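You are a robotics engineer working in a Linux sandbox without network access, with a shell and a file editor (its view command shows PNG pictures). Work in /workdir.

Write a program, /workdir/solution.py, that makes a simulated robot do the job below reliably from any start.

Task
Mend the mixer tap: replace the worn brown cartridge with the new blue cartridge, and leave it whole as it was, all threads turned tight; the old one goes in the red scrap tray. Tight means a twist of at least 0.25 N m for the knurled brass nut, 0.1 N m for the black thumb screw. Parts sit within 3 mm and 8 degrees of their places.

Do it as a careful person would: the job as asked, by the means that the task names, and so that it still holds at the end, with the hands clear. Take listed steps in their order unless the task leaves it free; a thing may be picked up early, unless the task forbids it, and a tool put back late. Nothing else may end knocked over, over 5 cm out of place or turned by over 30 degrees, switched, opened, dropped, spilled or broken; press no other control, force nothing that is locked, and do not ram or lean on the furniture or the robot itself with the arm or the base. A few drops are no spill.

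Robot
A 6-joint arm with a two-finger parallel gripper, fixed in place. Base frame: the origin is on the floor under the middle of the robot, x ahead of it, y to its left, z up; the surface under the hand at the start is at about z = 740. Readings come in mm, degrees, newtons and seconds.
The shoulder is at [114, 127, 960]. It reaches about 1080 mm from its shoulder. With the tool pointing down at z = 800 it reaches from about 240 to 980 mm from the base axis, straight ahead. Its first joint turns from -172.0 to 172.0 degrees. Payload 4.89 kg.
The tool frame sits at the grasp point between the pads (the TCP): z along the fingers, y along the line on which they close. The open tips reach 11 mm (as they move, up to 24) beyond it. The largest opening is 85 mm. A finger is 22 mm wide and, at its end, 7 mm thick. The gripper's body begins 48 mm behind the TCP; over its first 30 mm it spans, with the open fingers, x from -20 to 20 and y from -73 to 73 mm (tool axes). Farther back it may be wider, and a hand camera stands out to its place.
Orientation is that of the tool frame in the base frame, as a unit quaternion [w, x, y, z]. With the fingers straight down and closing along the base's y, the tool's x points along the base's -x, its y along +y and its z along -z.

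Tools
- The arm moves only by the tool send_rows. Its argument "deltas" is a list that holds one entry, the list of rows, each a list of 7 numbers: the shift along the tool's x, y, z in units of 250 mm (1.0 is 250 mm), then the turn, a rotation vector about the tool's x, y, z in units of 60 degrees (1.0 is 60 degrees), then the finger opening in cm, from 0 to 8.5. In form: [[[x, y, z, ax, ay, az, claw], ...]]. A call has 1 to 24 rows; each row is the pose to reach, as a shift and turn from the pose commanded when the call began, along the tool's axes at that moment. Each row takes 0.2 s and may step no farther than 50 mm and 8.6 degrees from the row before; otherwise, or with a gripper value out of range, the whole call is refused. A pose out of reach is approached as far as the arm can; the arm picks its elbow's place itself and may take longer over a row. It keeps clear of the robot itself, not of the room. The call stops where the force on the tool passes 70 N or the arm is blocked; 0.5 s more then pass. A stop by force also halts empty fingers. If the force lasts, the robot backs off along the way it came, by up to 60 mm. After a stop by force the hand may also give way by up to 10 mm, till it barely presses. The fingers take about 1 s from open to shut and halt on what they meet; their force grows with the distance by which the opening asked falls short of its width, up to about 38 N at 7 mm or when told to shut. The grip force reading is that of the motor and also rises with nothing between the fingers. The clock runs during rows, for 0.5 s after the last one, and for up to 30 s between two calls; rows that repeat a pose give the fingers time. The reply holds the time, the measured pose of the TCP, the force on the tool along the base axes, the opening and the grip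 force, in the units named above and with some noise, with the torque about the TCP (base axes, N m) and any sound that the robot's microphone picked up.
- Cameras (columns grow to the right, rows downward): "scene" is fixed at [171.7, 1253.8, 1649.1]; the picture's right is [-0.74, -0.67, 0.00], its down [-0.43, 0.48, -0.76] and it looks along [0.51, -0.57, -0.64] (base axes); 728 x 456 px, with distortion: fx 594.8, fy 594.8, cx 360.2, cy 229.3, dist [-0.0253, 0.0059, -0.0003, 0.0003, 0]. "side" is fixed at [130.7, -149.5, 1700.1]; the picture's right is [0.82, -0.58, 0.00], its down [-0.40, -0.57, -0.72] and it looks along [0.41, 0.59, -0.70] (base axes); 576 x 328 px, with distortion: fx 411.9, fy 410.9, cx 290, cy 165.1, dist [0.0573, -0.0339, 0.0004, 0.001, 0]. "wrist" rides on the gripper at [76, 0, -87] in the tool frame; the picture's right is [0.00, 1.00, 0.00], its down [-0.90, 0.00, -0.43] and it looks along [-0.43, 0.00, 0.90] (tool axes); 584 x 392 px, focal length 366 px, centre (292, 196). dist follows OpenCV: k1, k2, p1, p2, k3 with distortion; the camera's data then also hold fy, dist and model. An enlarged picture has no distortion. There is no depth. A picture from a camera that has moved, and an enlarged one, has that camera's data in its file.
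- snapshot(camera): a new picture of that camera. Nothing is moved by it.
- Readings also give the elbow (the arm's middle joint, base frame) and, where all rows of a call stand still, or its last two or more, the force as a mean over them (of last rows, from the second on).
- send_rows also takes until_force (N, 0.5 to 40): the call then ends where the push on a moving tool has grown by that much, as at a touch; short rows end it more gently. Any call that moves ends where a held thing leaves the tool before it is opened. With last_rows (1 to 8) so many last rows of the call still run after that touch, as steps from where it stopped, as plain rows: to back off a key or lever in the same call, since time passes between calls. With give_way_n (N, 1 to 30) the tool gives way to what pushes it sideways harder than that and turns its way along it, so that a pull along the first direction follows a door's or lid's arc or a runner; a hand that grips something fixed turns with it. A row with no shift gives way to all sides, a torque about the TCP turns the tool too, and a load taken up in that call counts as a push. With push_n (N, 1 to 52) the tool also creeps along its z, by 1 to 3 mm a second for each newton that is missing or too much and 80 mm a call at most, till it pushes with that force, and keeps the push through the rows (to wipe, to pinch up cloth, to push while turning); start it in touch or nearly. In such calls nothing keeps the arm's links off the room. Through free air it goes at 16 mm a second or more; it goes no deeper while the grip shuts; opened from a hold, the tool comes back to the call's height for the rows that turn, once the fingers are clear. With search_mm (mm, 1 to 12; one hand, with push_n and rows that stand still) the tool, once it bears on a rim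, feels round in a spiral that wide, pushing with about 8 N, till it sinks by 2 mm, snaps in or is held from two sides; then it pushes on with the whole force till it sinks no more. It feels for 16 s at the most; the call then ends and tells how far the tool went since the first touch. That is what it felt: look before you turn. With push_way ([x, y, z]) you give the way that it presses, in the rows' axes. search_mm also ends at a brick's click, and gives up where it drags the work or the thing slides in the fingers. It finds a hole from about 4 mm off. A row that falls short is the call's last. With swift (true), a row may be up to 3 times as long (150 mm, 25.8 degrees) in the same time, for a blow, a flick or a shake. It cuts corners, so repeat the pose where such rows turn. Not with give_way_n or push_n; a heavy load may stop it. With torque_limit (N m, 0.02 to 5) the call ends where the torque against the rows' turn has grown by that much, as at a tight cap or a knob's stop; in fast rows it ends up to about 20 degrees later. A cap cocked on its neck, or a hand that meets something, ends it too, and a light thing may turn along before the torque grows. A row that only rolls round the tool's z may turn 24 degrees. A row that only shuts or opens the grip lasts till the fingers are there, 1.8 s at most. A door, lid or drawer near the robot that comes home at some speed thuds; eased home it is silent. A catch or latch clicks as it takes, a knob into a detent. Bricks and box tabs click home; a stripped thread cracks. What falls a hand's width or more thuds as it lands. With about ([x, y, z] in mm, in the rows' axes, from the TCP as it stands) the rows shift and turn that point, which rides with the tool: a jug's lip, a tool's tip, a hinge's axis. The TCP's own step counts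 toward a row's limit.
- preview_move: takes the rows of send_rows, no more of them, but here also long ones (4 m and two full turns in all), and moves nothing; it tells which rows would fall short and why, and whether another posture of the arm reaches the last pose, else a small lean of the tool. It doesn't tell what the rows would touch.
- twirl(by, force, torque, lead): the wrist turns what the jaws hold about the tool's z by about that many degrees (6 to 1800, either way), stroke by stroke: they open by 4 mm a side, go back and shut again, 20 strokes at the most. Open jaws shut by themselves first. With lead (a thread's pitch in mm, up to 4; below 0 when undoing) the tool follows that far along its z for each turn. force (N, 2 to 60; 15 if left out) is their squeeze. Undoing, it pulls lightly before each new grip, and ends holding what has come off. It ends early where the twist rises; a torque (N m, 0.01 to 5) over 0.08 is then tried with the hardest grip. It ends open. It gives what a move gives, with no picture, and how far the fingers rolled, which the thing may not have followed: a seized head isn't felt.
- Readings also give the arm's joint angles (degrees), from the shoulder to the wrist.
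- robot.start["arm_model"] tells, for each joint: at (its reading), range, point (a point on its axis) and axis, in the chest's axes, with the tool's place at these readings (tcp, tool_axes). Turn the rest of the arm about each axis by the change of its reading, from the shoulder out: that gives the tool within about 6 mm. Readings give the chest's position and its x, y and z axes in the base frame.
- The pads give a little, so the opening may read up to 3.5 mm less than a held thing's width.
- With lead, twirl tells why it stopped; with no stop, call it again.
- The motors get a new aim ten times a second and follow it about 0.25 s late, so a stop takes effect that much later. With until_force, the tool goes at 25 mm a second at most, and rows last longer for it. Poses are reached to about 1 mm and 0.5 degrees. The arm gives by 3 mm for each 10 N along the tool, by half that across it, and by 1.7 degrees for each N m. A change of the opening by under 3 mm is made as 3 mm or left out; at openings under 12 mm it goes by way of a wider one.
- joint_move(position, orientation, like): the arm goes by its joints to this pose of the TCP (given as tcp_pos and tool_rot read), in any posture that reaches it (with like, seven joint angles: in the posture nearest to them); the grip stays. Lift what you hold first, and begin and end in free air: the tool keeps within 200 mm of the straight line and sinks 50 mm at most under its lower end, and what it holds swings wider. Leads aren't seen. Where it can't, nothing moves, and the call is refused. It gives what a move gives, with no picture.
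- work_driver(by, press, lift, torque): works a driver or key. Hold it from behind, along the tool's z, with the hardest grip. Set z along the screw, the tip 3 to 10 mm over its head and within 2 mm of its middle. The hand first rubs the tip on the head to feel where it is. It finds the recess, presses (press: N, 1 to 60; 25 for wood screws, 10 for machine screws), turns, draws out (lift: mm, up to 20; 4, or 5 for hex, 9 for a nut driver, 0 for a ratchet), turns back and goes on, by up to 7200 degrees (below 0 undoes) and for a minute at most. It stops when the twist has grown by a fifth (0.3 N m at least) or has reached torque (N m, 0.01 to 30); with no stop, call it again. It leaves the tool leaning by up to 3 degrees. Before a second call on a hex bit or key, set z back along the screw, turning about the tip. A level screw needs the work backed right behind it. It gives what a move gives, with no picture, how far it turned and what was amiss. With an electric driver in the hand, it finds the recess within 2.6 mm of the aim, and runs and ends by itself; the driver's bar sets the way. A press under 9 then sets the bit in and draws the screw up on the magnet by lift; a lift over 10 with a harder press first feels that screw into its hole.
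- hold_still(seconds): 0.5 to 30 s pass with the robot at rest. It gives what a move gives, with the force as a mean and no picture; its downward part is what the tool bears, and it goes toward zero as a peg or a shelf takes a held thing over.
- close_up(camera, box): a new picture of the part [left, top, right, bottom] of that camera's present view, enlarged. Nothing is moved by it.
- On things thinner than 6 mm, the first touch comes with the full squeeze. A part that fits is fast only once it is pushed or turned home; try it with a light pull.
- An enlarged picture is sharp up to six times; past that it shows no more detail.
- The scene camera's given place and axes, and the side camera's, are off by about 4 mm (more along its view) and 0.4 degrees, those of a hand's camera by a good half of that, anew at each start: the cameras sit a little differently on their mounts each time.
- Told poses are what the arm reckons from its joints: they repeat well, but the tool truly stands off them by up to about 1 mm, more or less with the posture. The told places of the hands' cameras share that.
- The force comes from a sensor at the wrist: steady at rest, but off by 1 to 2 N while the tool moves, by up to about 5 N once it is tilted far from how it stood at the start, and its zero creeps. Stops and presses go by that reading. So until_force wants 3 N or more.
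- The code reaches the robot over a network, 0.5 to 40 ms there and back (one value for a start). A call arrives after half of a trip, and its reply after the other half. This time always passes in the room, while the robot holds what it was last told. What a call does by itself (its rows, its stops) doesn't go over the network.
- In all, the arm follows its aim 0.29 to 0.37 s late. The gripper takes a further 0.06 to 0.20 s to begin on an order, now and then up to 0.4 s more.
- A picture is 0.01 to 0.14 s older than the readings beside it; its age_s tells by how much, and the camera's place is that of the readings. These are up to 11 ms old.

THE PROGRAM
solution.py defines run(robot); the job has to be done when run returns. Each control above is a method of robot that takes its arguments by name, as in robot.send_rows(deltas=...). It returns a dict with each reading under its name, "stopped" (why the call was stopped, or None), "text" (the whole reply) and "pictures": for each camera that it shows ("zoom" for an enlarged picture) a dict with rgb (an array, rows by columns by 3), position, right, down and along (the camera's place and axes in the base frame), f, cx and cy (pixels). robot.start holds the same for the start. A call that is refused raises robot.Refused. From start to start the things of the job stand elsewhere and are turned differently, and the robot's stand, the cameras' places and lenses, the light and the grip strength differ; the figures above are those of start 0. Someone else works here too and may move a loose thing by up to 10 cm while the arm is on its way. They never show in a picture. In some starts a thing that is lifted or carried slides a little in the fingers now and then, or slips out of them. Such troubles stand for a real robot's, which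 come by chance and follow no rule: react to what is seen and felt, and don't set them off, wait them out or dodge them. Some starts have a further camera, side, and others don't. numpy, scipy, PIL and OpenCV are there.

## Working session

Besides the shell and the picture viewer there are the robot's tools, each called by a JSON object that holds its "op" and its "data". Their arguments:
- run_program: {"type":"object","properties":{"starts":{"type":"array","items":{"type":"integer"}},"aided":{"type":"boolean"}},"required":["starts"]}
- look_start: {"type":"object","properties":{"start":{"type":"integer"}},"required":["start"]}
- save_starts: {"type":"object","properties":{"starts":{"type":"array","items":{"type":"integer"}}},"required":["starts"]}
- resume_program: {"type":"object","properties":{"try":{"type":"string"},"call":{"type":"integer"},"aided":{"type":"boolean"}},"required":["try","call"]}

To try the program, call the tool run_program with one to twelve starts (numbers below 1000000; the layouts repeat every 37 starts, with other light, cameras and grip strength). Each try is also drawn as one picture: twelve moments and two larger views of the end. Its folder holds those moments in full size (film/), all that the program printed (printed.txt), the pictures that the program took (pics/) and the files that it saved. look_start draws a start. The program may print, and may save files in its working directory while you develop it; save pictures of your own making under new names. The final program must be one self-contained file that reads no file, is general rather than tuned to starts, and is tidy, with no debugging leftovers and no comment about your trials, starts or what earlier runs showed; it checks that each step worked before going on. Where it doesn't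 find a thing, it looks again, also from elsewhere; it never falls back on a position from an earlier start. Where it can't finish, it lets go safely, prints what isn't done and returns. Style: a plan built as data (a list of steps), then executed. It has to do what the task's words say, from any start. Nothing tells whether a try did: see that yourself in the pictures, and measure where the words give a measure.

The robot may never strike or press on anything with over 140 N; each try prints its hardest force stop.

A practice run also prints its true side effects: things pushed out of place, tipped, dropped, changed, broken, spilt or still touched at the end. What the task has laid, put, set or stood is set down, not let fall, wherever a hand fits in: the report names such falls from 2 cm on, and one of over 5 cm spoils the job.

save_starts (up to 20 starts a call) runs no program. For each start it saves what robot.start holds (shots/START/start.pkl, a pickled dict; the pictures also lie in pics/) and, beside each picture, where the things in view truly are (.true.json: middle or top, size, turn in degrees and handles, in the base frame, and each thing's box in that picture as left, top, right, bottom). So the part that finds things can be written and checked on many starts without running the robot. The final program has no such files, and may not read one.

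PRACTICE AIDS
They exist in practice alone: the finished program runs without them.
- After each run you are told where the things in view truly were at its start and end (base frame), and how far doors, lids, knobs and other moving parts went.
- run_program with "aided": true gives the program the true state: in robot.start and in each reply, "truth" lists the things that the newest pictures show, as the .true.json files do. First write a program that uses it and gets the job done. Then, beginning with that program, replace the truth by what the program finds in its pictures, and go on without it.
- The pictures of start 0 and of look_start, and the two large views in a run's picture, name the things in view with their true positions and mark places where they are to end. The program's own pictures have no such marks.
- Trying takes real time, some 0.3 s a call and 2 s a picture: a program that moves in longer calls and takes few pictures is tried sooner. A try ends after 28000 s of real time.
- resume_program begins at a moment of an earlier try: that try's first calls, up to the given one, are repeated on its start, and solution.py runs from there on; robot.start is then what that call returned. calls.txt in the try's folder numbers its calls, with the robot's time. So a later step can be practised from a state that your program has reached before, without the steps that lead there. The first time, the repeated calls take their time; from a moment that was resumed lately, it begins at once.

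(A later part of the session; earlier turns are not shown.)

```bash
            self.travel(next(self.viewpoints(None, 0, patch), goal @ inverse(part.pose)))
            view = self.review()
            points = patch.seen_from(view.camera[:3, 3], self.in_the_way(None, self.arm.pose))[None, :, 0]
            bare = points.size and (self.matches(view, points, GREEN) | self.matches(view, points, TAN)).mean() > 0.85
            if bare and self.is_clear(part, goal @ inverse(part.pose), self.span + 12, 8):
                return self.set_down(part, goal)
            self.room[1][norm(self.room[0][..., :2] - xy_of(goal)) < 20] = False
        raise Trouble(f"there is no room for the {part.name}")

    # -- threads

    def is_fast(self):
        """Tries the clasped part with a light pull."""
        self.arm.rest()
        height = self.arm.aim[2, 3]
        fast = self.arm.load(-5.0, 3.0)
        self.arm.line(at_height(self.arm.aim, height), step=2.5)
        return fast

    def over_thread(self, part):
        """The tool's pose on a threaded part, as far as that is screwed down."""
        return self.seat_of(part) @ shift(z=part.pose[2, 3] - part.seat) @ self.grasp(part, 0)

    def stroke(self, part, angle, **options):
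        """Turns the clasped part along its thread; tells whether it went all the way."""
        arm, before = self.arm, self.arm.wrist
        went = arm.roll(angle, part.pitch * angle / 360, **options)
        height = part.pose[2, 3] - part.pitch * (arm.wrist - before) / 360
        part.pose = shift(z=np.clip(height, part.seat, part.seat + part.thread))
        return went

    def swing_back(self, part, wrist):
        """Opens the jaws and rolls back to this angle of the last joint, level with the part."""
        arm = self.arm
        arm.grip(part.width + 10)
        arm.roll(wrist - arm.wrist, arm.aim[2, 3] - self.over_thread(part)[2, 3])

    def undo(self, part):
        """Unscrews the part till a light pull lifts it; ends with the jaws on it."""
        self.locate(part)
        self.surround(part, self.arm.with_wrist(self.over_thread(part), STROKE / 2))
        for _ in range(8):
            self.clasp(part)
            self.stroke(part, -STROKE)
            if part.pose[2, 3] > part.seat + part.thread - 0.1 and not self.is_fast():
                return
            self.swing_back(part, STROKE / 2)
        raise Trouble(f"the {part.name} doesn't come off its thread")

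    def wind_up(self, part, zero):
        """Turns on by degrees while the twist grows; tells whether it reached the part's torque."""
        twists = [0.0]
        while self.arm.wrist < WRIST_LIMIT - 3:
            self.stroke(part, 3.0)
            twists.append(self.arm.twist - zero)
            if np.mean(twists[-2:]) >= part.torque:
                return True
            if len(twists) > 4 and max(twists[-3:]) < 0.05:
                break
        return False

    def drive(self, part):
        """One stroke down the thread: brisk at first, slow near the seat; tells whether the part is tight."""
        arm = self.arm
        arm.rest()
        zero = arm.twist
        self.clasp(part)
        arm.rise(-4.0 * GIVE)
        brisk = min(STROKE / 2 - arm.wrist, 360 * (part.pose[2, 3] - part.seat) / part.pitch - 200)
        free = brisk < 24 or self.stroke(part, brisk, torque_limit=0.12)
        while arm.wrist < STROKE / 2 - 5:
            if not free and self.wind_up(part, zero):
                return True
            free = not free or self.stroke(part, min(120.0, STROKE / 2 - arm.wrist), step=5.0, torque_limit=0.07)
        return False

    def tighten(self, part):
        self.surround(part, self.arm.with_wrist(self.over_thread(part), -STROKE / 2))
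        for _ in range(9):
            if self.drive(part):
                self.arm.rest()
                return self.release(part, part.base, shift(z=part.seat))
            self.swing_back(part, -STROKE / 2)
        raise Trouble(f"the {part.name} doesn't get tight")

    # -- fitting

    def check_seat(self, part, slack=1.5):
        """Looks whether a part is on its base, and within slack of its seat."""
        if not self.gauge(part, self.arm.wrist):
            self.seek(part)
        if part.holder is not part.base:
            raise Trouble(f"the {part.name} isn't on the tap")
        if part.pose[2, 3] - part.seat > slack:
            raise Trouble(f"the {part.name} stands {part.pose[2, 3] - part.seat:.1f} mm over its seat")
        part.pose = shift(z=part.seat)

    def tap_goal(self, part):
        """The held part's place on the tap, or None if this hold doesn't get it there."""
        seat, upright = self.seat_of(part), lean_of(part.pose) < SLANT - 8
        goals = self.poses_at(part, seat[:3, 3]) if part.pitch else [seat]
        for goal in goals:
            tool = goal @ inverse(part.pose)
            if self.can_work_at(tool) and (upright or self.is_clear(part, shift(z=part.thread) @ tool, self.span, 0)):
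                return goal
        return None

    def offer(self, part):
        """Brings the part to the tap and feels it in, till it rests on its seat or its thread."""
        arm = self.arm
        self.fetch(part, self.tap_goal)
        self.locate(self.tap, arm.posture(self.seat_of(part) @ inverse(part.pose))[1] * (not part.pitch))
        self.fetch(part, self.tap_goal)
        self.travel(self.tap_goal(part) @ inverse(part.pose))
        self.check_hold(part)
        goal = self.tap_goal(part)
        if goal is None:
            raise Trouble(f"the {part.name} has shifted in the hand")
        tool, foot = goal @ inverse(part.pose), part.pose[:3, 3]
        above, bottom = arm.eased(shift(z=part.entry + 4) @ tool), tool[2, 3] + part.thread
        arm.trim(self.aloft(above), foot, within=1.0)
        if arm.line(above, step=4.0, until_force=4.0):
            arm.trim(above, foot, within=0.3)
            arm.tare()
            way_down = shift(z=bottom - 3 - arm.aim[2, 3]) @ arm.aim
            way_down[:3, :3] = tool[:3, :3]
            if arm.line(way_down, step=1.5, until_force=4.0):
                raise Trouble(f"the {part.name} meets nothing where its seat should be")
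        for push in (10, 16):
            self.check_grip(part)
            if arm.pose[2, 3] > bottom + 2:
                arm.feel_round(push)
        self.check_grip(part)
        if abs(arm.pose[2, 3] - bottom) > 3:
            raise Trouble(f"the {part.name} doesn't go on: it stands {arm.pose[2, 3] - bottom:.1f} mm high")

    def tray_goal(self, part):
        """A place in the scrap tray that this hold reaches, or None."""
        middle = xy_of(self.tray.pose)
        for inward in (0, 12, 24):
            xy = middle * (1 - inward / norm(middle))
            for goal in self.poses_at(part, [*xy, self.floor_at(xy)]):
                return goal
        return None

    def is_scrapped(self, part):
        if part.holder is not None or self.held() is not None:
            return False
        self.locate(self.tray)
        place = self.place_of(self.locate(part))
        return np.abs(apply(inverse(self.tray.pose), place[:3, 3])[:2]).max() < 40

    # -- the steps

    def find_things(self):
        for _ in range(3):
            fixed = [name for name in self.robot.start["pictures"] if name != "wrist"]
            self.board = find_board([View(self.robot.snapshot(camera=name)["pictures"][name]) for name in fixed])
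            if self.board is not None:
                break
            self.arm.go(turn(z=-20) @ self.arm.aim)
        else:
            raise Trouble("the work board is nowhere to be seen")
        view = self.overlook()
        self.green = np.median(tint(view.colours(apply(self.board, grid((0, 0), BOARD_HALF - 20, 8)))), (0, 1))
        for part in (self.tap, self.tray, self.parts["new"]):
            if not self.identify([part], view, xy_of(self.board), (270, 400)):
                self.seek(part)
        self.calibrate()
        view.camera = view.told @ self.error
        self.map_room(view)

    def map_room(self, view):
        """Notes where the board, and the table in front of it, are bare."""
        rim = frame(-BOARD_HALF[0], BOARD_HALF[0], BOARD_HALF[1], 0, spacing=10)
        self.board, _, _ = fit(rim, self.board, [view], (15, 15, 0, 0, 0, 4), windows=(30, 15, 8, 4))
        points = apply(self.board, grid((-55, 0), BOARD_HALF + [55, 0], 5.0))
        on_board = apply(inverse(self.board), points)[..., 0] > -BOARD_HALF[0]
        points[~on_board, 2] = TABLE_Z
        bare = np.where(on_board, self.matches(view, points, GREEN), self.matches(view, points, TAN))
        bare = cv2.medianBlur(bare.astype(np.uint8), 3) > 0
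        bare[1:] &= on_board[1:] == on_board[:-1]
        self.room = points, bare

    def loosen(self, part):
        """Unscrews the part and leaves it standing in its hole."""
        self.undo(part)
        self.arm.feel_down(self.arm.aim[2, 3] - 3)
        self.release(part, part.base, shift(z=part.seat + part.thread))

    def remove(self, part):
        if part.holder is part.base and part.pitch:
            self.undo(part)
            self.lift(part)
        elif part.holder is part.base:
            self.take(part)
        if self.held() is not None:
            self.lay_aside(self.held())

    def scrap(self, part):
        if self.is_scrapped(part):
            return
        self.fetch(part, self.tray_goal)
        self.locate(self.tray)
        self.fetch(part, self.tray_goal)
        self.set_down(part, self.tray_goal(part))
        if not self.is_scrapped(part):
            raise Trouble(f"the {part.name} isn't in the scrap tray")

    def push_on(self, part):
        arm, force = self.arm, part.snap + 6.0
        self.offer(part)
        arm.rest()
        arm.load(force, 3 + 2 * GIVE * force)
        arm.load(0.0, 3 + 2 * GIVE * force)
        if part.snap and not self.is_fast():
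            raise Trouble(f"the {part.name} hasn't snapped on")
        self.release(part, part.base, shift(z=part.seat))
        for rider in self.riders(part):
            rider.pose = shift(z=rider.seat + rider.thread)
        self.check_seat(part)

    def screw_on(self, part):
        if part.holder is part.base and not self.gauge(part, 0):
            self.seek(part)
        if part.holder is not part.base or part.pose[2, 3] > part.seat + part.thread + 2.5:
            self.offer(part)
            self.release(part, part.base, shift(z=part.seat + part.thread))
            self.locate(part, self.arm.wrist)
        self.tighten(part)
        self.check_seat(part)

    def recover(self):
        """After a trouble: frees the jaws, rises, and looks for what has left the hand."""
        arm, part = self.arm, self.held()
        arm.rest()
        lost = part is not None and not self.has_grip()
        if lost:
            self.attach(part, None)
        if self.held() is None and arm.opening == 0:
            arm.grip(max(arm.gap, self.span) + 12)
        if arm.aim[2, 3] < TRAVEL_Z:
            arm.line(self.aloft(arm.aim), step=5.0, until_force=22)
        if lost:
            self.seek(part)

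    def withdraw(self):
        """Sets down what the hand still holds and takes the hand clear of the work."""
        if self.held() is not None:
            self.lay_aside(self.held())
        if self.board is not None:
            self.overlook()

    def perform(self, text, step, names=(), shaken=False):
        """Runs a step, and again after each trouble; tells whether it was done."""
        for attempt in range(5):
            try:
                if attempt or shaken:
                    self.recover()
                step(self, *(self.parts[name] for name in names))
                return True
            except (Trouble, self.robot.Refused) as trouble:
                print(f"Could not {text}: {trouble}.")
        return False


PLAN = [
    ("find the tap, the new cartridge and the tray", Job.find_things, []),
    ("undo the thumb screw", Job.loosen, ["screw"]),
    ("take off the lever, with the screw in it", Job.remove, ["lever"]),
    ("take off the cover", Job.remove, ["cover"]),
    ("take off the nut", Job.remove, ["nut"]),
    ("put the worn cartridge in the scrap tray", Job.scrap, ["old"]),
    ("put in the new cartridge", Job.push_on, ["new"]),
    ("screw the nut on tight", Job.screw_on, ["nut"]),
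    ("press on the cover", Job.push_on, ["cover"]),
    ("put on the lever", Job.push_on, ["lever"]),
    ("turn the thumb screw tight", Job.screw_on, ["screw"]),
    ("see that the worn cartridge is still in the tray", Job.scrap, ["old"]),
    ("take the hand clear", Job.withdraw, []),
]


def run(robot):
    job = Job(robot)
    for index, step in enumerate(PLAN):
        if not job.perform(*step):
            job.perform("let go safely", Job.withdraw, shaken=True)
            print("Not done: " + "; ".join(text for text, *_ in PLAN[index:]) + ".")
            return
    print("The tap is mended.")
EOF
python3 - <<'EOF'
p=open('/workdir/devlog.py').read()
a=p.index("def _cmp("); b=p.index("_fit=fit")
p=p[:a]+'''def _cmp(job,part):
    part=job.form_of(part)
    if part is None: return ''
    P=job.place_of(part); out=f"{part.name} at {P[:3,3]} h{heading_of(P):.1f} lean{lean_of(P):.1f}"
    if part.holder is not None: out+=f" rel{_v(part.pose if part.holder is not HAND else turn(x=180)@part.pose)}"
    while part.tipped: P=P@part.lay; part=part.tipped
    t=next((t for k,t in _S['truth'].items() if _NAMES[part.name] in k),None)
    if t and t['n']>=_S['n']-1: out+=f" | err{apply(P,_MID[part.name])-t['centre']} {wrap(heading_of(P)-t['yaw']+90):.1f} tilt{t.get('tilt')}"
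    return out
def _wrap(cls,name):
    f=getattr(cls,name)
    @functools.wraps(f)
    def g(self,*a,**k):
        parts=[x for x in a if isinstance(x,Part)]
        if name not in('spot','settle'): log('>',name,*[p.name for p in parts])
        _S['depth']+=1
        try: r=f(self,*a,**k)
        except Trouble as e:
            _S['depth']-=1
            if not hasattr(e,'seen'): e.seen=1; log('!',name,e,[(t['name'],t['centre'],t['yaw'],t.get('tilt'),t['n']) for p in parts for k,t in _S['truth'].items() if _NAMES[p.forms[0].name] in k])
            raise
        _S['depth']-=1
        if name=='settle': log('  settle',parts[0].name,r[0][:3,3],f'h{heading_of(r[0]):.0f} share {r[1]:.2f}')
        elif name=='spot': log('  spot',parts[0].name,r[0] if r[0] is None else r[0][:3,3],f'share {r[1]:.2f}')
        elif name=='calibrate': log('< cal',_v(self.error),_cmp(self,self.tap))
        elif name in('inspect','measure','gauge','seek'): log('<',name,r,f"s{_S.get('share',0):.2f}",_cmp(self,parts[0]))
        elif name in('is_fast','wind_up'): log('<',name,r)
        return r
    setattr(cls,name,g)
for _n in 'locate inspect spot settle calibrate seek measure gauge'.split(): _wrap(Bench,_n)
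for _n in 'take surround lift set_down lay_aside undo tighten offer is_fast wind_up check_seat recover'.split(): _wrap(Job,_n)
'''+p[b:]
open('/workdir/devlog.py','w').write(p)
EOF
sed -i 's/^FL=\[True\]//' rp.py; ./mk.sh; awk 'length>120' src/*.py | wc -l; python3 -c "import pyflakes" 2>&1 | tail -1
```

```text
0
ModuleNotFoundError: No module named 'pyflakes'
```

```bash
cd /workdir && ls && wc -l src/*.py && cat src/p1*.py
```

```text
cal.pkl
cal0.pkl
dev.py
devlog.py
e.py
lg.sh
lib0.py
mk.sh
mont.py
off.py
pics
rp.py
runs
shots
sol_019.py
solution.py
src
src_v1
src_v2
start0
t1.py
t10.py
t11.py
t2.py
t3.py
t4.py
t5.py
t6.py
t7.py
t8.py
t9.py
tab.py
v
  250 src/p1.py
  277 src/p2.py
  116 src/p3.py
  301 src/p4.py
  485 src/p5.py
 1429 total
"""Mend the mixer tap: take it apart, swap the cartridge and build it up again.

Poses are 4 x 4 matrices in the base frame; lengths are in mm, angles in degrees.
A part's own frame lies in the middle of its foot, with z up and x towards the
spout, the lug or the lever's tail.
"""
from dataclasses import dataclass, field
from itertools import islice

import cv2
import numpy as np
from scipy.ndimage import map_coordinates
from scipy.optimize import least_squares
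from scipy.spatial.transform import Rotation


class Trouble(Exception):
    """A step did not work."""


# ---------------------------------------------------------------- geometry

def shift(x=0.0, y=0.0, z=0.0):
    pose = np.eye(4)
    pose[:3, 3] = x, y, z
    return pose


def turn(x=0.0, y=0.0, z=0.0):
    pose = np.eye(4)
    pose[:3, :3] = Rotation.from_rotvec([x, y, z], degrees=True).as_matrix()
    return pose


def standing(xy, z, heading=0.0):
    return shift(xy[0], xy[1], z) @ turn(z=heading)


def pointing_down(xy, z, heading):
    """The tool's pose with the fingers down and the camera out towards heading."""
    return standing(xy, z, heading) @ turn(x=180)


def at_height(pose, z):
    return shift(z=z - pose[2, 3]) @ pose


def turned_in_place(pose, rotation):
    return shift(*pose[:3, 3]) @ rotation @ shift(*-pose[:3, 3]) @ pose


def inverse(pose):
    return np.linalg.inv(pose)


def apply(pose, points):
    return np.asarray(points, float) @ pose[:3, :3].T + pose[:3, 3]


def rotation_of(pose):
    return Rotation.from_matrix(pose[:3, :3]).as_rotvec(degrees=True)


def heading_of(pose):
    return np.degrees(np.arctan2(pose[1, 0], pose[0, 0]))


def lean_of(pose):
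    return np.degrees(np.arccos(min(1.0, abs(pose[2, 2]))))


def xy_of(pose):
    return pose[:2, 3].copy()


def towards(heading):
    return np.array([np.cos(np.radians(heading)), np.sin(np.radians(heading))])


def wrap(angle, period=360.0):
    return (angle + period / 2) % period - period / 2


def norm(vector):
    return np.linalg.norm(vector, axis=-1)


# --------------------------------------------------------------------- arm

OPEN = 85.0
WRIST_LIMIT = 170.0
GIVE = 0.3  # mm that the arm yields along the tool for each newton


def finger_reach(gap):
    """How far the swinging fingertips stand beyond the TCP at this opening."""
    return np.sqrt(57.5 ** 2 - (gap / 2 - 5.7) ** 2) - 33.0


class Arm:
    """Moves the tool; aim is where the tool stands when nothing pushes on it."""

    def __init__(self, robot):
        self.robot = robot
        self.read(robot.start)
        self.aim = self.pose.copy()
        self.opening = min(OPEN, self.gap)
        self.zero = 0.0
        model = robot.start["arm_model"]
        points = np.array(model["point"]) + robot.start["chest position"]
        side = np.array(model["axis"][1])
        links = np.diff(points[[1, 3, 4]], axis=0)
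        self.shoulder = np.array([*points[0, :2], points[1, 2]])
        self.length = norm(links - np.outer(links @ side, side)).sum()
        self.sideways = (points[6] - points[0]) @ side
        self.wrist_link = abs((points[6] - points[5]) @ model["axis"][5])
        self.hand_length = abs((self.pose[:3, 3] - points[5]) @ self.pose[:3, 2])

    def read(self, reply):
        w, x, y, z = reply["tool_rot"]
        self.pose = shift(*reply["tcp_pos"])
        self.pose[:3, :3] = Rotation.from_quat([x, y, z, w]).as_matrix()
        self.force = np.array(reply.get("mean force", reply["force"]))
        self.twist = reply["wrist_torque"][2]
        self.gap = reply["finger_gap"]
        self.wrist = reply["joint angles"][-1]
        self.stopped = reply["stopped"]
        return reply

    def wrist_joints(self, pose):
        """Where the three joints of the wrist lie at this pose of the tool, from the hand back."""
        centre = pose[:3, 3] - self.hand_length * pose[:3, 2]
        x, y, _ = centre - self.shoulder
        swing = np.arctan2(y, x) - np.arcsin(min(1.0, self.sideways / np.hypot(x, y)))
        side = np.array([-np.sin(swing), np.cos(swing), 0.0])
        link = np.cross(pose[:3, 2], side)
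        return np.cumsum([centre, -self.wrist_link * link / norm(link), -self.sideways * side], 0)

    def posture(self, pose):
        """The reach to spare at this pose of the tool, and the last joint's angle there."""
        last, middle, first = self.wrist_joints(pose)
        x, y, _ = (last - middle) @ pose[:3, :3]
        return self.length - norm(first - self.shoulder), np.degrees(np.arctan2(y, -x))

    def can_reach(self, pose):
        spare, wrist = self.posture(pose)
        return spare > 2.0 and abs(wrist) <= WRIST_LIMIT

    def eased(self, pose):
        """The pose, leaning outwards by the few degrees that it may take to bring it in reach."""
        x, y = xy_of(pose) - self.shoulder[:2]
        for lean in np.arange(0, 10, 0.5) / np.hypot(x, y):
            leaning = turned_in_place(pose, turn(lean * y, -lean * x))
            if self.posture(leaning)[0] > 2.0:
                return leaning
        return pose

    def with_wrist(self, pose, angle):
        """The same pose, rolled so that the last joint stands at this angle."""
        return pose @ turn(z=angle - self.posture(pose)[1])

    def send(self, steps, **options):
        """Runs rows, each given as a shift and a turn along the tool's axes."""
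        rows = [[*map(float, np.divide(step, [250] * 3 + [60] * 3)), self.opening / 10] for step in steps]
        reply = self.read(self.robot.send_rows(deltas=[rows], **options))
        self.aim = self.aim @ shift(*steps[-1][:3]) @ turn(*steps[-1][3:])
        if "out of reach" in reply["text"] and norm(self.aim[:3, 3] - self.pose[:3, 3]) > 3:
            self.aim = self.pose.copy()
            raise Trouble("the arm doesn't reach so far")
        if self.stopped:
            if norm(rotation_of(inverse(self.aim) @ self.pose)) > 1.0:
                self.aim = self.pose.copy()
            self.aim[:3, 3] = self.pose[:3, 3]
            if not options:
                raise Trouble(f"the arm was {self.stopped}")

    def line(self, target, step=45.0, rest=0, **options):
        """Goes straight to target, by at most step mm a row; tells whether it got there."""
        while True:
            way = inverse(self.aim) @ target
            way = np.concatenate([way[:3, 3], rotation_of(way)])
            count = int(max(1, np.ceil(norm(way[:3]) / step), np.ceil(norm(way[3:]) / 8.0)))
            steps = [way * min(1.0, k / count) for k in range(1, count + rest + 1)]
            self.send(steps[:24], **options)
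            if self.stopped or count <= 24:
                return not self.stopped

    def roll(self, angle, sink=0.0, step=24.0, **options):
        """Rolls the tool, clockwise seen from above, while it goes sink mm ahead."""
        count = int(max(1, np.ceil(abs(angle) / step)))
        self.send([np.array([0, 0, sink, 0, 0, angle]) * k / count for k in range(1, count + 1)], **options)
        return not self.stopped

    def go(self, target, opening=None, **options):
        """Goes to target the way round that keeps the last joint within its range."""
        if opening is not None:
            self.opening = float(min(OPEN, opening))
        left = self.posture(target)[1] - self.wrist
        if abs(left) > 50:
            self.roll(left - np.sign(left) * 20)
        self.line(target, **options)

    def trim(self, target, point=(0, 0, 0), within=0.5):
        """Corrects the tool's place in free air, till this point of the tool is on target."""
        for _ in range(4):
            miss = apply(target, point) - apply(self.pose, point)
            twist = norm(rotation_of(inverse(self.pose) @ target))
            if norm(miss[:2]) < within and abs(miss[2]) < 2 * within and twist < 0.8:
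                break
            if twist >= 0.8:
                self.aim = self.pose.copy()
                self.line(target)
            else:
                self.line(shift(*miss) @ self.aim)
        self.aim[:3, 3] = self.pose[:3, 3]

    def rise(self, height, **options):
        return self.line(shift(z=height) @ self.aim, **options)

    def feel_down(self, z, step=1.5, force=4.0):
        """Lowers the tool to the height z at most; tells whether it touched on the way."""
        return not self.line(at_height(self.aim, z), step=step, until_force=force)

    def feel_round(self, push):
        """Presses down and feels round till the held thing sinks into its place."""
        self.send([np.zeros(6)] * 3, push_n=push, search_mm=2, push_way=(-self.aim[2, :3]).tolist())
        self.aim[:3, 3] = self.pose[:3, 3]

    def grip(self, opening):
        self.opening = float(min(OPEN, opening))
        self.send([np.zeros(6)])

    def rest(self):
        self.send([np.zeros(6)] * 2)

    def tare(self):
        self.rest()
        self.zero = self.force[2]

    def load(self, push, most):
        """Goes up or down, by most mm at the most, till the tool pushes so hard; tells whether it does."""
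        gone = 0.0
        for _ in range(6):
            lack = push - (self.force[2] - self.zero)
            step = np.clip(gone + 1.3 * GIVE * lack, -most, most) - gone
            if abs(lack) < max(1.5, 0.12 * abs(push)) or abs(step) < 0.1:
                break
            self.rise(-step, step=2.5, rest=2)
            gone += step
        return abs(push - (self.force[2] - self.zero)) < max(1.5, 0.4 * abs(push))
```

```bash
cd /workdir && cat src/p2*.py src/p3*.py
```

```text
# ------------------------------------------------------------------ shapes

class Shape:
    """A thing as the camera sees it: points along its edges, and the solids that hide them."""

    def __init__(self, edges=(), solids=()):
        self.edges = np.reshape(edges, (-1, 2, 3))  # pairs of points, a short way apart
        self.solids = list(solids)                  # pose, round or not, low and high bounds

    def __add__(self, other):
        return Shape(np.concatenate([self.edges, other.edges]), self.solids + other.solids)

    def at(self, pose):
        return Shape(apply(pose, self.edges), [(pose @ own, *rest) for own, *rest in self.solids])

    def bulk(self):
        return Shape(solids=self.solids)

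    def holds(self, points, margin=0.0):
        """Which of these points lie in the solids, grown by margin."""
        inside = np.zeros(points.shape[:-1], bool)
        for pose, is_round, low, high in self.solids:
            local = apply(inverse(pose), points)
            if is_round:
                local = np.stack([norm(local[..., :2]), local[..., 2]], -1)
            inside |= np.all((local > low - margin) & (local < high + margin), -1)
        return inside

    def flanks(self, eye):
        """The lines by which the tall round solids stand out, seen from this place."""
        lines = Shape()
        for pose, is_round, low, high in self.solids:
            x, y, _ = apply(inverse(pose), eye)
            if is_round and high[1] - low[1] > 8 and np.hypot(x, y) > 2 * high[0]:
                for aside in np.arccos(high[0] / np.hypot(x, y)) * np.array([-1, 1]):
                    foot = high[0] * towards(np.degrees(np.arctan2(y, x) + aside))
                    lines += path((*foot, low[1]), (*foot, high[1]), spacing=1.5).at(pose)
        return lines

    def seen_from(self, eye, others):
        """The edges that nothing hides from this place."""
        edges = (self + self.flanks(eye)).edges
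        way = eye - edges[:, 0]
        steps = 0.8 * np.arange(1, 46) ** 1.5
        rays = edges[:, :1] + steps[:, None] * (way / norm(way)[:, None])[:, None]
        hidden = (self + others).holds(rays, -0.1) & (steps < norm(way)[:, None] - 30)
        return edges[~hidden.any(1)]


def path(*corners, spacing=2.0):
    """Straight edges from corner to corner."""
    edges = []
    for start, end in zip(np.array(corners[:-1], float), np.array(corners[1:], float)):
        count = int(np.ceil(norm(end - start) / spacing))
        for k in range(count):
            point = start + (end - start) * (k + 1) / (count + 1)
            edges.append([point, point + 0.2 * (end - start) / norm(end - start)])
    return Shape(edges)


def frame(x0, x1, half, z, spacing=2.0):
    return path((x0, half, z), (x1, half, z), (x1, -half, z), (x0, -half, z), (x0, half, z), spacing=spacing)


def ring(radius, z, gap=0.0):
    """A round edge about the z axis, broken by gap degrees on either side of x."""
    angles = np.linspace(gap, 360 - gap, int(16 + 3 * radius), endpoint=False)[:, None] + [0, 0.5]
    return Shape(np.stack([*(radius * towards(angles)), np.full_like(angles, z)], -1))


def drum(radius, z0, z1, bore=-9.0):
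    return Shape(solids=[(np.eye(4), True, np.array([bore, z0]), np.array([radius, z1]))])


def block(x0, x1, half, z0, z1):
    return Shape(solids=[(np.eye(4), False, np.array([x0, -half, z0]), np.array([x1, half, z1]))])


def fingers(gap):
    """The room that the fingers take, in the tool's frame."""
    tip = finger_reach(gap)
    pad = block(-11.5, 11.5, 4.5, tip - 40, tip + 0.5).at(shift(y=gap / 2 + 4))
    link = block(-14, 14, 8, tip - 45, tip - 16).at(shift(y=gap / 2 + 10))
    knuckle = block(-20, 20, 16, -60, tip - 34).at(shift(y=gap / 2 + 16))
    finger = pad + link + knuckle
    return finger + finger.at(turn(z=180))


def hand_points(gap):
    """Points over the gripper and its camera, in the tool's frame."""
    tip = finger_reach(gap)
    levels = [(11, gap / 2 + 7, tip), (11, gap / 2 + 9, tip - 9), (14, gap / 2 + 18, tip - 18),
              (20, gap / 2 + 31, tip - 36), (20, gap / 2 + 31, -48), (40, max(45, gap / 2 + 31), -78)]
    slices = [grid((0, 0), (x, y), 7.0, z) for x, y, z in levels] + [grid((76, 0), 22, 8.0, -76)]
    return np.concatenate([points.reshape(-1, 3) for points in slices])


# ---------------------------------------------------------------- pictures

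class View:
    """A picture with the pose of its camera; others is the hand in it."""

    def __init__(self, picture, others=Shape()):
        self.data = picture
        self.others = others
        self.told = shift(*picture["position"])
        self.told[:3, :3] = Rotation.from_matrix(
            np.transpose([picture["right"], picture["down"], picture["along"]])).as_matrix()
        self.camera = self.told
        self.rgb = cv2.GaussianBlur(np.asarray(picture["rgb"], np.float32), (0, 0), 0.8)
        self.size = np.array(self.rgb.shape[1::-1])

    def project(self, points, camera=None):
        """The columns and rows at which these points are seen."""
        local = apply(inverse(self.camera if camera is None else camera), points)
        depth = np.maximum(local[..., 2], 1.0)
        x, y = local[..., 0] / depth, local[..., 1] / depth
        if "dist" in self.data:
            k1, k2, p1, p2, k3 = self.data["dist"]
            r2 = np.minimum(x * x + y * y, 2.0)
            grow = 1 + r2 * (k1 + r2 * (k2 + r2 * k3))
            x, y = (x * grow + 2 * p1 * x * y + p2 * (r2 + 2 * x * x),
                    y * grow + 2 * p2 * x * y + p1 * (r2 + 2 * y * y))
        f = self.data["f"]
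        return np.stack([self.data["cx"] + f * x, self.data["cy"] + self.data.get("fy", f) * y], -1) - 0.5

    def scale(self, points):
        """Pixels to the mm at these points."""
        return self.data["f"] / np.maximum((points - self.camera[:3, 3]) @ self.camera[:3, 2], 1.0)

    def shows(self, pixels, margin=2.0):
        return np.all((pixels > margin) & (pixels < self.size - 1 - margin), -1)

    def colours(self, points):
        """The colours at a grid of points; black where the picture doesn't show them."""
        pixels = self.project(points)
        return sample(self.rgb, pixels) * self.shows(pixels)[..., None]

    def outline(self, shape, pose):
        """The shape's edges in sight: their points in its own frame, their pixels and normals."""
        edges = shape.at(pose).seen_from(self.camera[:3, 3], self.others)
        pixels = self.project(edges)
        along = pixels[:, 1] - pixels[:, 0]
        normals = along[:, ::-1] * [1, -1] / (norm(along)[:, None] + 1e-9)
        return apply(inverse(pose), edges[:, 0]), pixels[:, 0], normals

    def grain(self, blur):
        """The clearness and doubled angle of the edge at each pixel, as a cosine and a sine."""
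        roots = cv2.GaussianBlur(np.sqrt(self.rgb + 4), (0, 0), 0.4 * blur)
        dy, dx = (slope * max(blur, 2.0) for slope in np.gradient(roots, axis=(0, 1)))
        xx, yy, xy = (cv2.GaussianBlur(product.sum(-1), (0, 0), 0.5 * blur) for product in (dx * dx, dy * dy, dx * dy))
        return np.stack([xx - yy, 2 * xy], -1) / (xx + yy + 0.1)[..., None]

    def edges_near(self, pixels, normals, window):
        """How far along each normal the best edge lies, within window pixels; and which have one."""
        steps = np.linspace(-1, 1, 25) * (window[:, None] + 1.5)
        pitch = steps[:, 1] - steps[:, 0]
        points = pixels[:, None] + steps[..., None] * normals[:, None]
        aside = normals[:, None, ::-1] * [1, -1]
        slope = sum(sample(self.rgb, points + 0.7 * normals[:, None] + k * aside)
                    - sample(self.rgb, points - 0.7 * normals[:, None] + k * aside) for k in (-2, 0, 2))
        left, middle, right = (norm(slope)[:, k:k + 23] / 3 for k in range(3))
        peaks = (middle >= left) & (middle > right) & (middle > 3.0)
        worth = peaks * np.sqrt(middle) * np.exp(-(steps[:, 1:-1] / window[:, None]) ** 2)
        best = np.arange(len(pixels)), worth.argmax(1)
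        fine = 0.5 * (left - right)[best] / np.minimum((left - 2 * middle + right)[best], -1e-6)
        return steps[:, 1:-1][best] + np.clip(fine, -1, 1) * pitch, peaks.any(1)


def sample(image, pixels):
    return cv2.remap(image, pixels.astype(np.float32), None, cv2.INTER_LINEAR)


def grid(centre, half, cell, z=0.0):
    """Points in a level rectangle; the first index runs along x."""
    xs, ys = (np.linspace(c - h, c + h, round(2 * h / cell) + 1) for c, h in zip(centre, np.broadcast_to(half, 2)))
    x, y = np.meshgrid(xs, ys, indexing="ij")
    return np.stack([x, y, np.full_like(x, z)], -1)


def tint(colours):
    """Green and blue against red, on a log scale: the same in light and shade."""
    logs = np.log(colours + 4.0)
    return logs[..., 1:] - logs[..., :1]


def nudge(values):
    return shift(*values[:3]) @ turn(*values[3:])


def scan(shape, pose, view, offsets, cell, turns=(0,), count=1):
    """Slides the shape by offsets and turns it; gives the poses that the picture bears out best."""
    grain = view.grain(max(1.0, cell * view.scale(pose[:3, 3])))
    offsets = offsets.reshape(-1, 1, 3)
    poses = [turned_in_place(pose, turn(z=angle)) for angle in turns]
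    scores = np.zeros((len(poses), len(offsets)))
    for turned, score in zip(poses, scores):
        points, _, normals = view.outline(shape, turned)
        skip = 1 + len(points) * len(offsets) // 500000
        (x, y), points = normals[::skip].T, apply(turned, points[::skip])
        for first in range(0, len(offsets) if len(points) else 0, 4000):
            seen = sample(grain, view.project(points + offsets[first:first + 4000]))
            agreement = seen[..., 0] * (x * x - y * y) + seen[..., 1] * (2 * x * y)
            score[first:first + 4000] = skip * (agreement - 0.3).sum(1)
    found, best = [], scores.max(0)
    while len(found) < count and np.isfinite(best).any():
        place = best.argmax()
        found.append(shift(*offsets[place, 0]) @ poses[scores[:, place].argmax()])
        best[norm(offsets[:, 0] - offsets[place]) < 12] = -np.inf
    return found


def fit(shape, pose, views, freedom, mount=(0,) * 6, windows=(1.5, 0.8, 0.5)):
    """Lays the shape's edges on those in the pictures.

    freedom and mount tell how far the pose and the camera may be off, as three shifts and three turns.
    Gives the pose, the camera's correction and the share of the edges that were found in their places.
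    """
    spread = np.array([*freedom, *mount], float)
    free = spread > 0

    def unpack(values):
        every = np.zeros(12)
        every[free] = values * spread[free]
        return pose @ nudge(every[:6]), nudge(every[6:])

    def misses(values):
        placed, error = unpack(values)
        return np.concatenate([((view.project(apply(placed, points), camera @ error) - pixels) * normals).sum(1)
                               for view, camera, points, pixels, normals in matches])

    def costs(values):
        return np.concatenate([np.arcsinh(misses(values)), 2 * values])

    cameras = [view.camera for view in views]
    values = np.zeros(free.sum())
    for window in windows:
        placed, error = unpack(values)
        matches, expected = [], 0
        for view, camera in zip(views, cameras):
            view.camera = camera @ error
            points, pixels, normals = view.outline(shape, placed)
            points, pixels, normals = (each[view.shows(pixels, 6)] for each in (points, pixels, normals))
            if len(points):
                scale = view.scale(apply(placed, points))
                offsets, found = view.edges_near(pixels, normals, np.maximum(window * scale, 1.5))
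                pixels, weights = pixels + offsets[:, None] * normals, normals / np.hypot(0.4, 0.12 * scale)[:, None]
                matches.append((view, camera, points[found], pixels[found], weights[found]))
                expected += len(points)
            view.camera = camera
        if expected < 20:
            return pose, np.eye(4), 0.0
        values = least_squares(costs, values, max_nfev=12).x
    return *unpack(values), (np.abs(misses(values)) < 2).sum() / expected


def find_board(views):
    """The pose of the green work board, with x away from the robot, or None."""
    cell = 5.0
    points = grid((600, 0), (600, 1100), cell, BOARD_Z)
    green = np.zeros(points.shape[:2], np.float32)
    for view in views:
        colours = view.colours(points)
        hue = tint(colours) - np.median(tint(view.rgb), (0, 1))
        seen = colours.sum(-1) > 30
        green += seen * np.where((hue[..., 0] > 0.17) & (hue[..., 1] < hue[..., 0] + 0.1), 1.0, -0.2)
    best, board = 0.25, None
    for heading in np.arange(-90, 90, 3.0):
        inside = np.abs(apply(turn(z=-heading), grid((0, 0), 340, cell))[..., :2]) < BOARD_HALF
        mask = inside.all(-1).astype(np.float32)
        cover = cv2.filter2D(green, -1, mask / mask.sum(), borderType=cv2.BORDER_CONSTANT)
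        if cover.max() > best:
            best = cover.max()
            board = standing(points.reshape(-1, 3)[cover.argmax()], BOARD_Z, heading)
    return board


# ------------------------------------------------------------------- parts

TABLE_Z = 740.0
BOARD_Z = 749.0
BOARD_HALF = np.array([130.0, 305.0])
TRAVEL_Z = 930.0
ANY_SIDE = tuple(range(0, 360, 30))
ANY_TURN = tuple(range(0, 360, 10))

# Tints against the board's green, each with its tolerance.
GREEN = ((0.0, 0.0), 0.09)
TAN = ((-0.285, -0.35), 0.09)
GREY = ((-0.18, -0.08), 0.12)
RED = ((-1.35, -1.3), 0.45)
BLUE = ((0.25, 0.9), 0.55)
BROWN = ((-0.42, -0.75), 0.25)
BRASS = ((-0.45, -1.5), 0.55)


@dataclass(eq=False)
class Part:
    """A thing of the job. One that has fallen over is known by another Part, one of its forms."""
    name: str
    shape: Shape
    height: float
    paint: tuple
    turns: tuple = (0,)      # headings in which it looks different
    keyed: bool = False      # whether only a small lug tells its heading
    deck: Shape = None       # the part of it on which others can come to rest
    width: float = 0.0       # between the jaws
    pinch: float = 0.0       # height of the fingertips on it
    sides: tuple = ANY_SIDE  # headings of the tool that can take it
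    base: object = None      # the part on which it sits
    seat: float = 0.0        # height of its foot on that part
    entry: float = 0.0       # how far over its seat it begins to engage
    pitch: float = 0.0       # of its thread
    thread: float = 0.0      # how far over its seat the thread ends
    torque: float = 0.0      # N m to which it is tightened
    snap: float = 0.0        # N that snap it on or off
    stands: bool = True      # whether it can be stood on the bench
    rest: np.ndarray = field(default_factory=shift)  # its pose there
    forms: list = field(default_factory=list)        # upright, on its side, upside down
    tipped: object = None    # the form that it takes when its x is tipped up,
    lay: np.ndarray = None   # and that form's pose in its frame
    holder: object = None    # the part or the hand that carries it
    pose: np.ndarray = None  # in the holder's frame, else in the base frame


def add_forms(part, shape, radius, middle, can_invert=True):
    """Adds the ways in which a round part comes to rest after a fall; middle is the height to grip it at."""
    hold = dict(paint=part.paint, width=2 * radius, sides=(180, 0), forms=part.forms)
    lay, flip = shift(x=-middle, z=radius) @ turn(y=90), shift(z=part.height) @ turn(y=180)
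    lying = Part(f"lying {part.name}", shape.at(lay), 2 * radius, turns=ANY_TURN, pinch=max(radius - 7, 2.5),
                 tipped=part, lay=lay, **hold)
    inverted = Part(f"upturned {part.name}", shape.at(flip), part.height, pinch=max(part.height - middle - 7, 2.5),
                    tipped=lying, lay=flip @ inverse(lay), **hold)
    part.forms += [lying, inverted] if can_invert else [lying]


def make_parts():
    """The tap with its parts fitted, the new cartridge and the scrap tray."""
    plate = block(-53, 76, 64.5, 0, 12.5)
    spout = block(20, 112, 13, -16, 1) + path((30, 13, 0), (111, 13, 0), (111, -13, 0), (30, -13, 0), spacing=5)
    shape = (plate + frame(-53.4, 76.3, 64.8, 12.8, spacing=4) + spout.at(shift(z=66) @ turn(y=-4.8))
             + ring(27.1, 17.9) + drum(26.5, 12, 17) + ring(24, 78) + drum(23.9, 17, 78)
             + ring(16.5, 90, 14) + ring(13.9, 90, 17) + drum(16.4, 78, 90, 14))
    tap = Part("tap", shape, 146, GREY, ANY_TURN, deck=plate)

    barrel = (ring(12.5, 1.3, 14) + ring(12.5, 32, 14) + drum(12.5, 0, 32)
              + ring(9.1, 32) + ring(9.1, 41) + drum(9.1, 32, 41))
    lug = (block(12, 15.4, 2.7, 8, 30.6)
           + path((12.4, 2.7, 30.6), (15.4, 2.7, 30.6), (15.4, -2.7, 30.6), (12.4, -2.7, 30.6), spacing=0.7)
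           + path((15.4, 2.7, 30.6), (15.4, 2.7, 8), (15.4, -2.7, 8), (15.4, -2.7, 30.6), spacing=1.5))
    stem = (block(-4, 4, 4, 42, 57.6) + ring(1.85, 58)
            + frame(-4, 4, 4, 42.5, spacing=1.3) + frame(-4, 4, 4, 57.6, spacing=1))
    old, new = (Part(name, barrel + lug + stem, 58, paint, ANY_TURN, keyed=True,
                     width=8, pinch=44, sides=(90, 270, 0, 180), base=tap, seat=72, entry=18)
                for name, paint in (("worn cartridge", BROWN), ("new cartridge", BLUE)))

    shape = (ring(21, 0.5) + ring(17, 0) + ring(21, 25.3) + drum(20.9, 0, 25.3, 17)
             + ring(19.9, 27) + ring(9.7, 27) + drum(19.8, 24, 27, 9.7))
    nut = Part("nut", shape, 27, BRASS, width=41.5, pinch=7.5,
               base=tap, seat=80, entry=10, pitch=1.5, thread=4.5, torque=0.36)

    shape = (ring(24, 0.5) + ring(22, 0) + drum(24, 0, 30, 22)
             + ring(22.6, 33.2) + ring(10.5, 36) + drum(22.5, 30, 33.2, 10.5))
    cover = Part("cover", shape, 36, GREY, width=48, pinch=11.5, sides=tuple(np.arange(22.5, 360, 45)),
                 base=tap, seat=78, entry=28, snap=22)

    tail = block(10, 88, 9.8, -5, 0) + path((20, 9.7, 0), (88, 9.7, 0), (88, -9.7, 0), (20, -9.7, 0), spacing=3)
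    shape = (ring(15.8, 16.3, 40) + drum(15.8, 0, 16.3) + ring(12.9, 19.1, 40) + drum(12.9, 16, 19)
             + tail.at(shift(z=15.6) @ turn(y=-7.8)))
    lever = Part("lever", shape, 31, GREY, ANY_TURN, width=32, pinch=2.5, sides=(0, 180),
                 base=tap, seat=115, entry=15, rest=shift(z=4.4) @ turn(y=16))

    head = ring(8, 22) + drum(8.8, 10, 20.3) + drum(7.9, 20, 22)
    screw = Part("thumb screw", head, 22, GREY, width=18, pinch=12.5, stands=False,
                 base=lever, seat=9, entry=9, pitch=0.8, thread=3.0, torque=0.19)

    wall = block(47, 50, 50, 0, 20.2) + path((50.3, -38, 20.3), (50.3, 38, 20.3), spacing=4)
    shape = sum((wall.at(turn(z=angle)) for angle in (0, 90, 180, 270)), Shape())
    tray = Part("scrap tray", shape, 22, RED, tuple(range(0, 90, 6)), deck=block(-47, 47, 47, 0, 4))

    parts = dict(tap=tap, old=old, nut=nut, cover=cover, lever=lever, screw=screw, new=new, tray=tray)
    for part in parts.values():
        part.forms.append(part)
    for part in (old, nut, cover, lever, screw):
        part.holder, part.pose = part.base, shift(z=part.seat)
    for part in (old, new):
        add_forms(part, barrel + drum(4.5, 42, 57.6), 12.5, 18, can_invert=False)
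    add_forms(nut, nut.shape, 21, 14)
    add_forms(cover, cover.shape, 24, 17)
    add_forms(screw, head + ring(8.8, 10) + ring(2, 0) + drum(2, 0, 10), 9, 16)
    return parts
```

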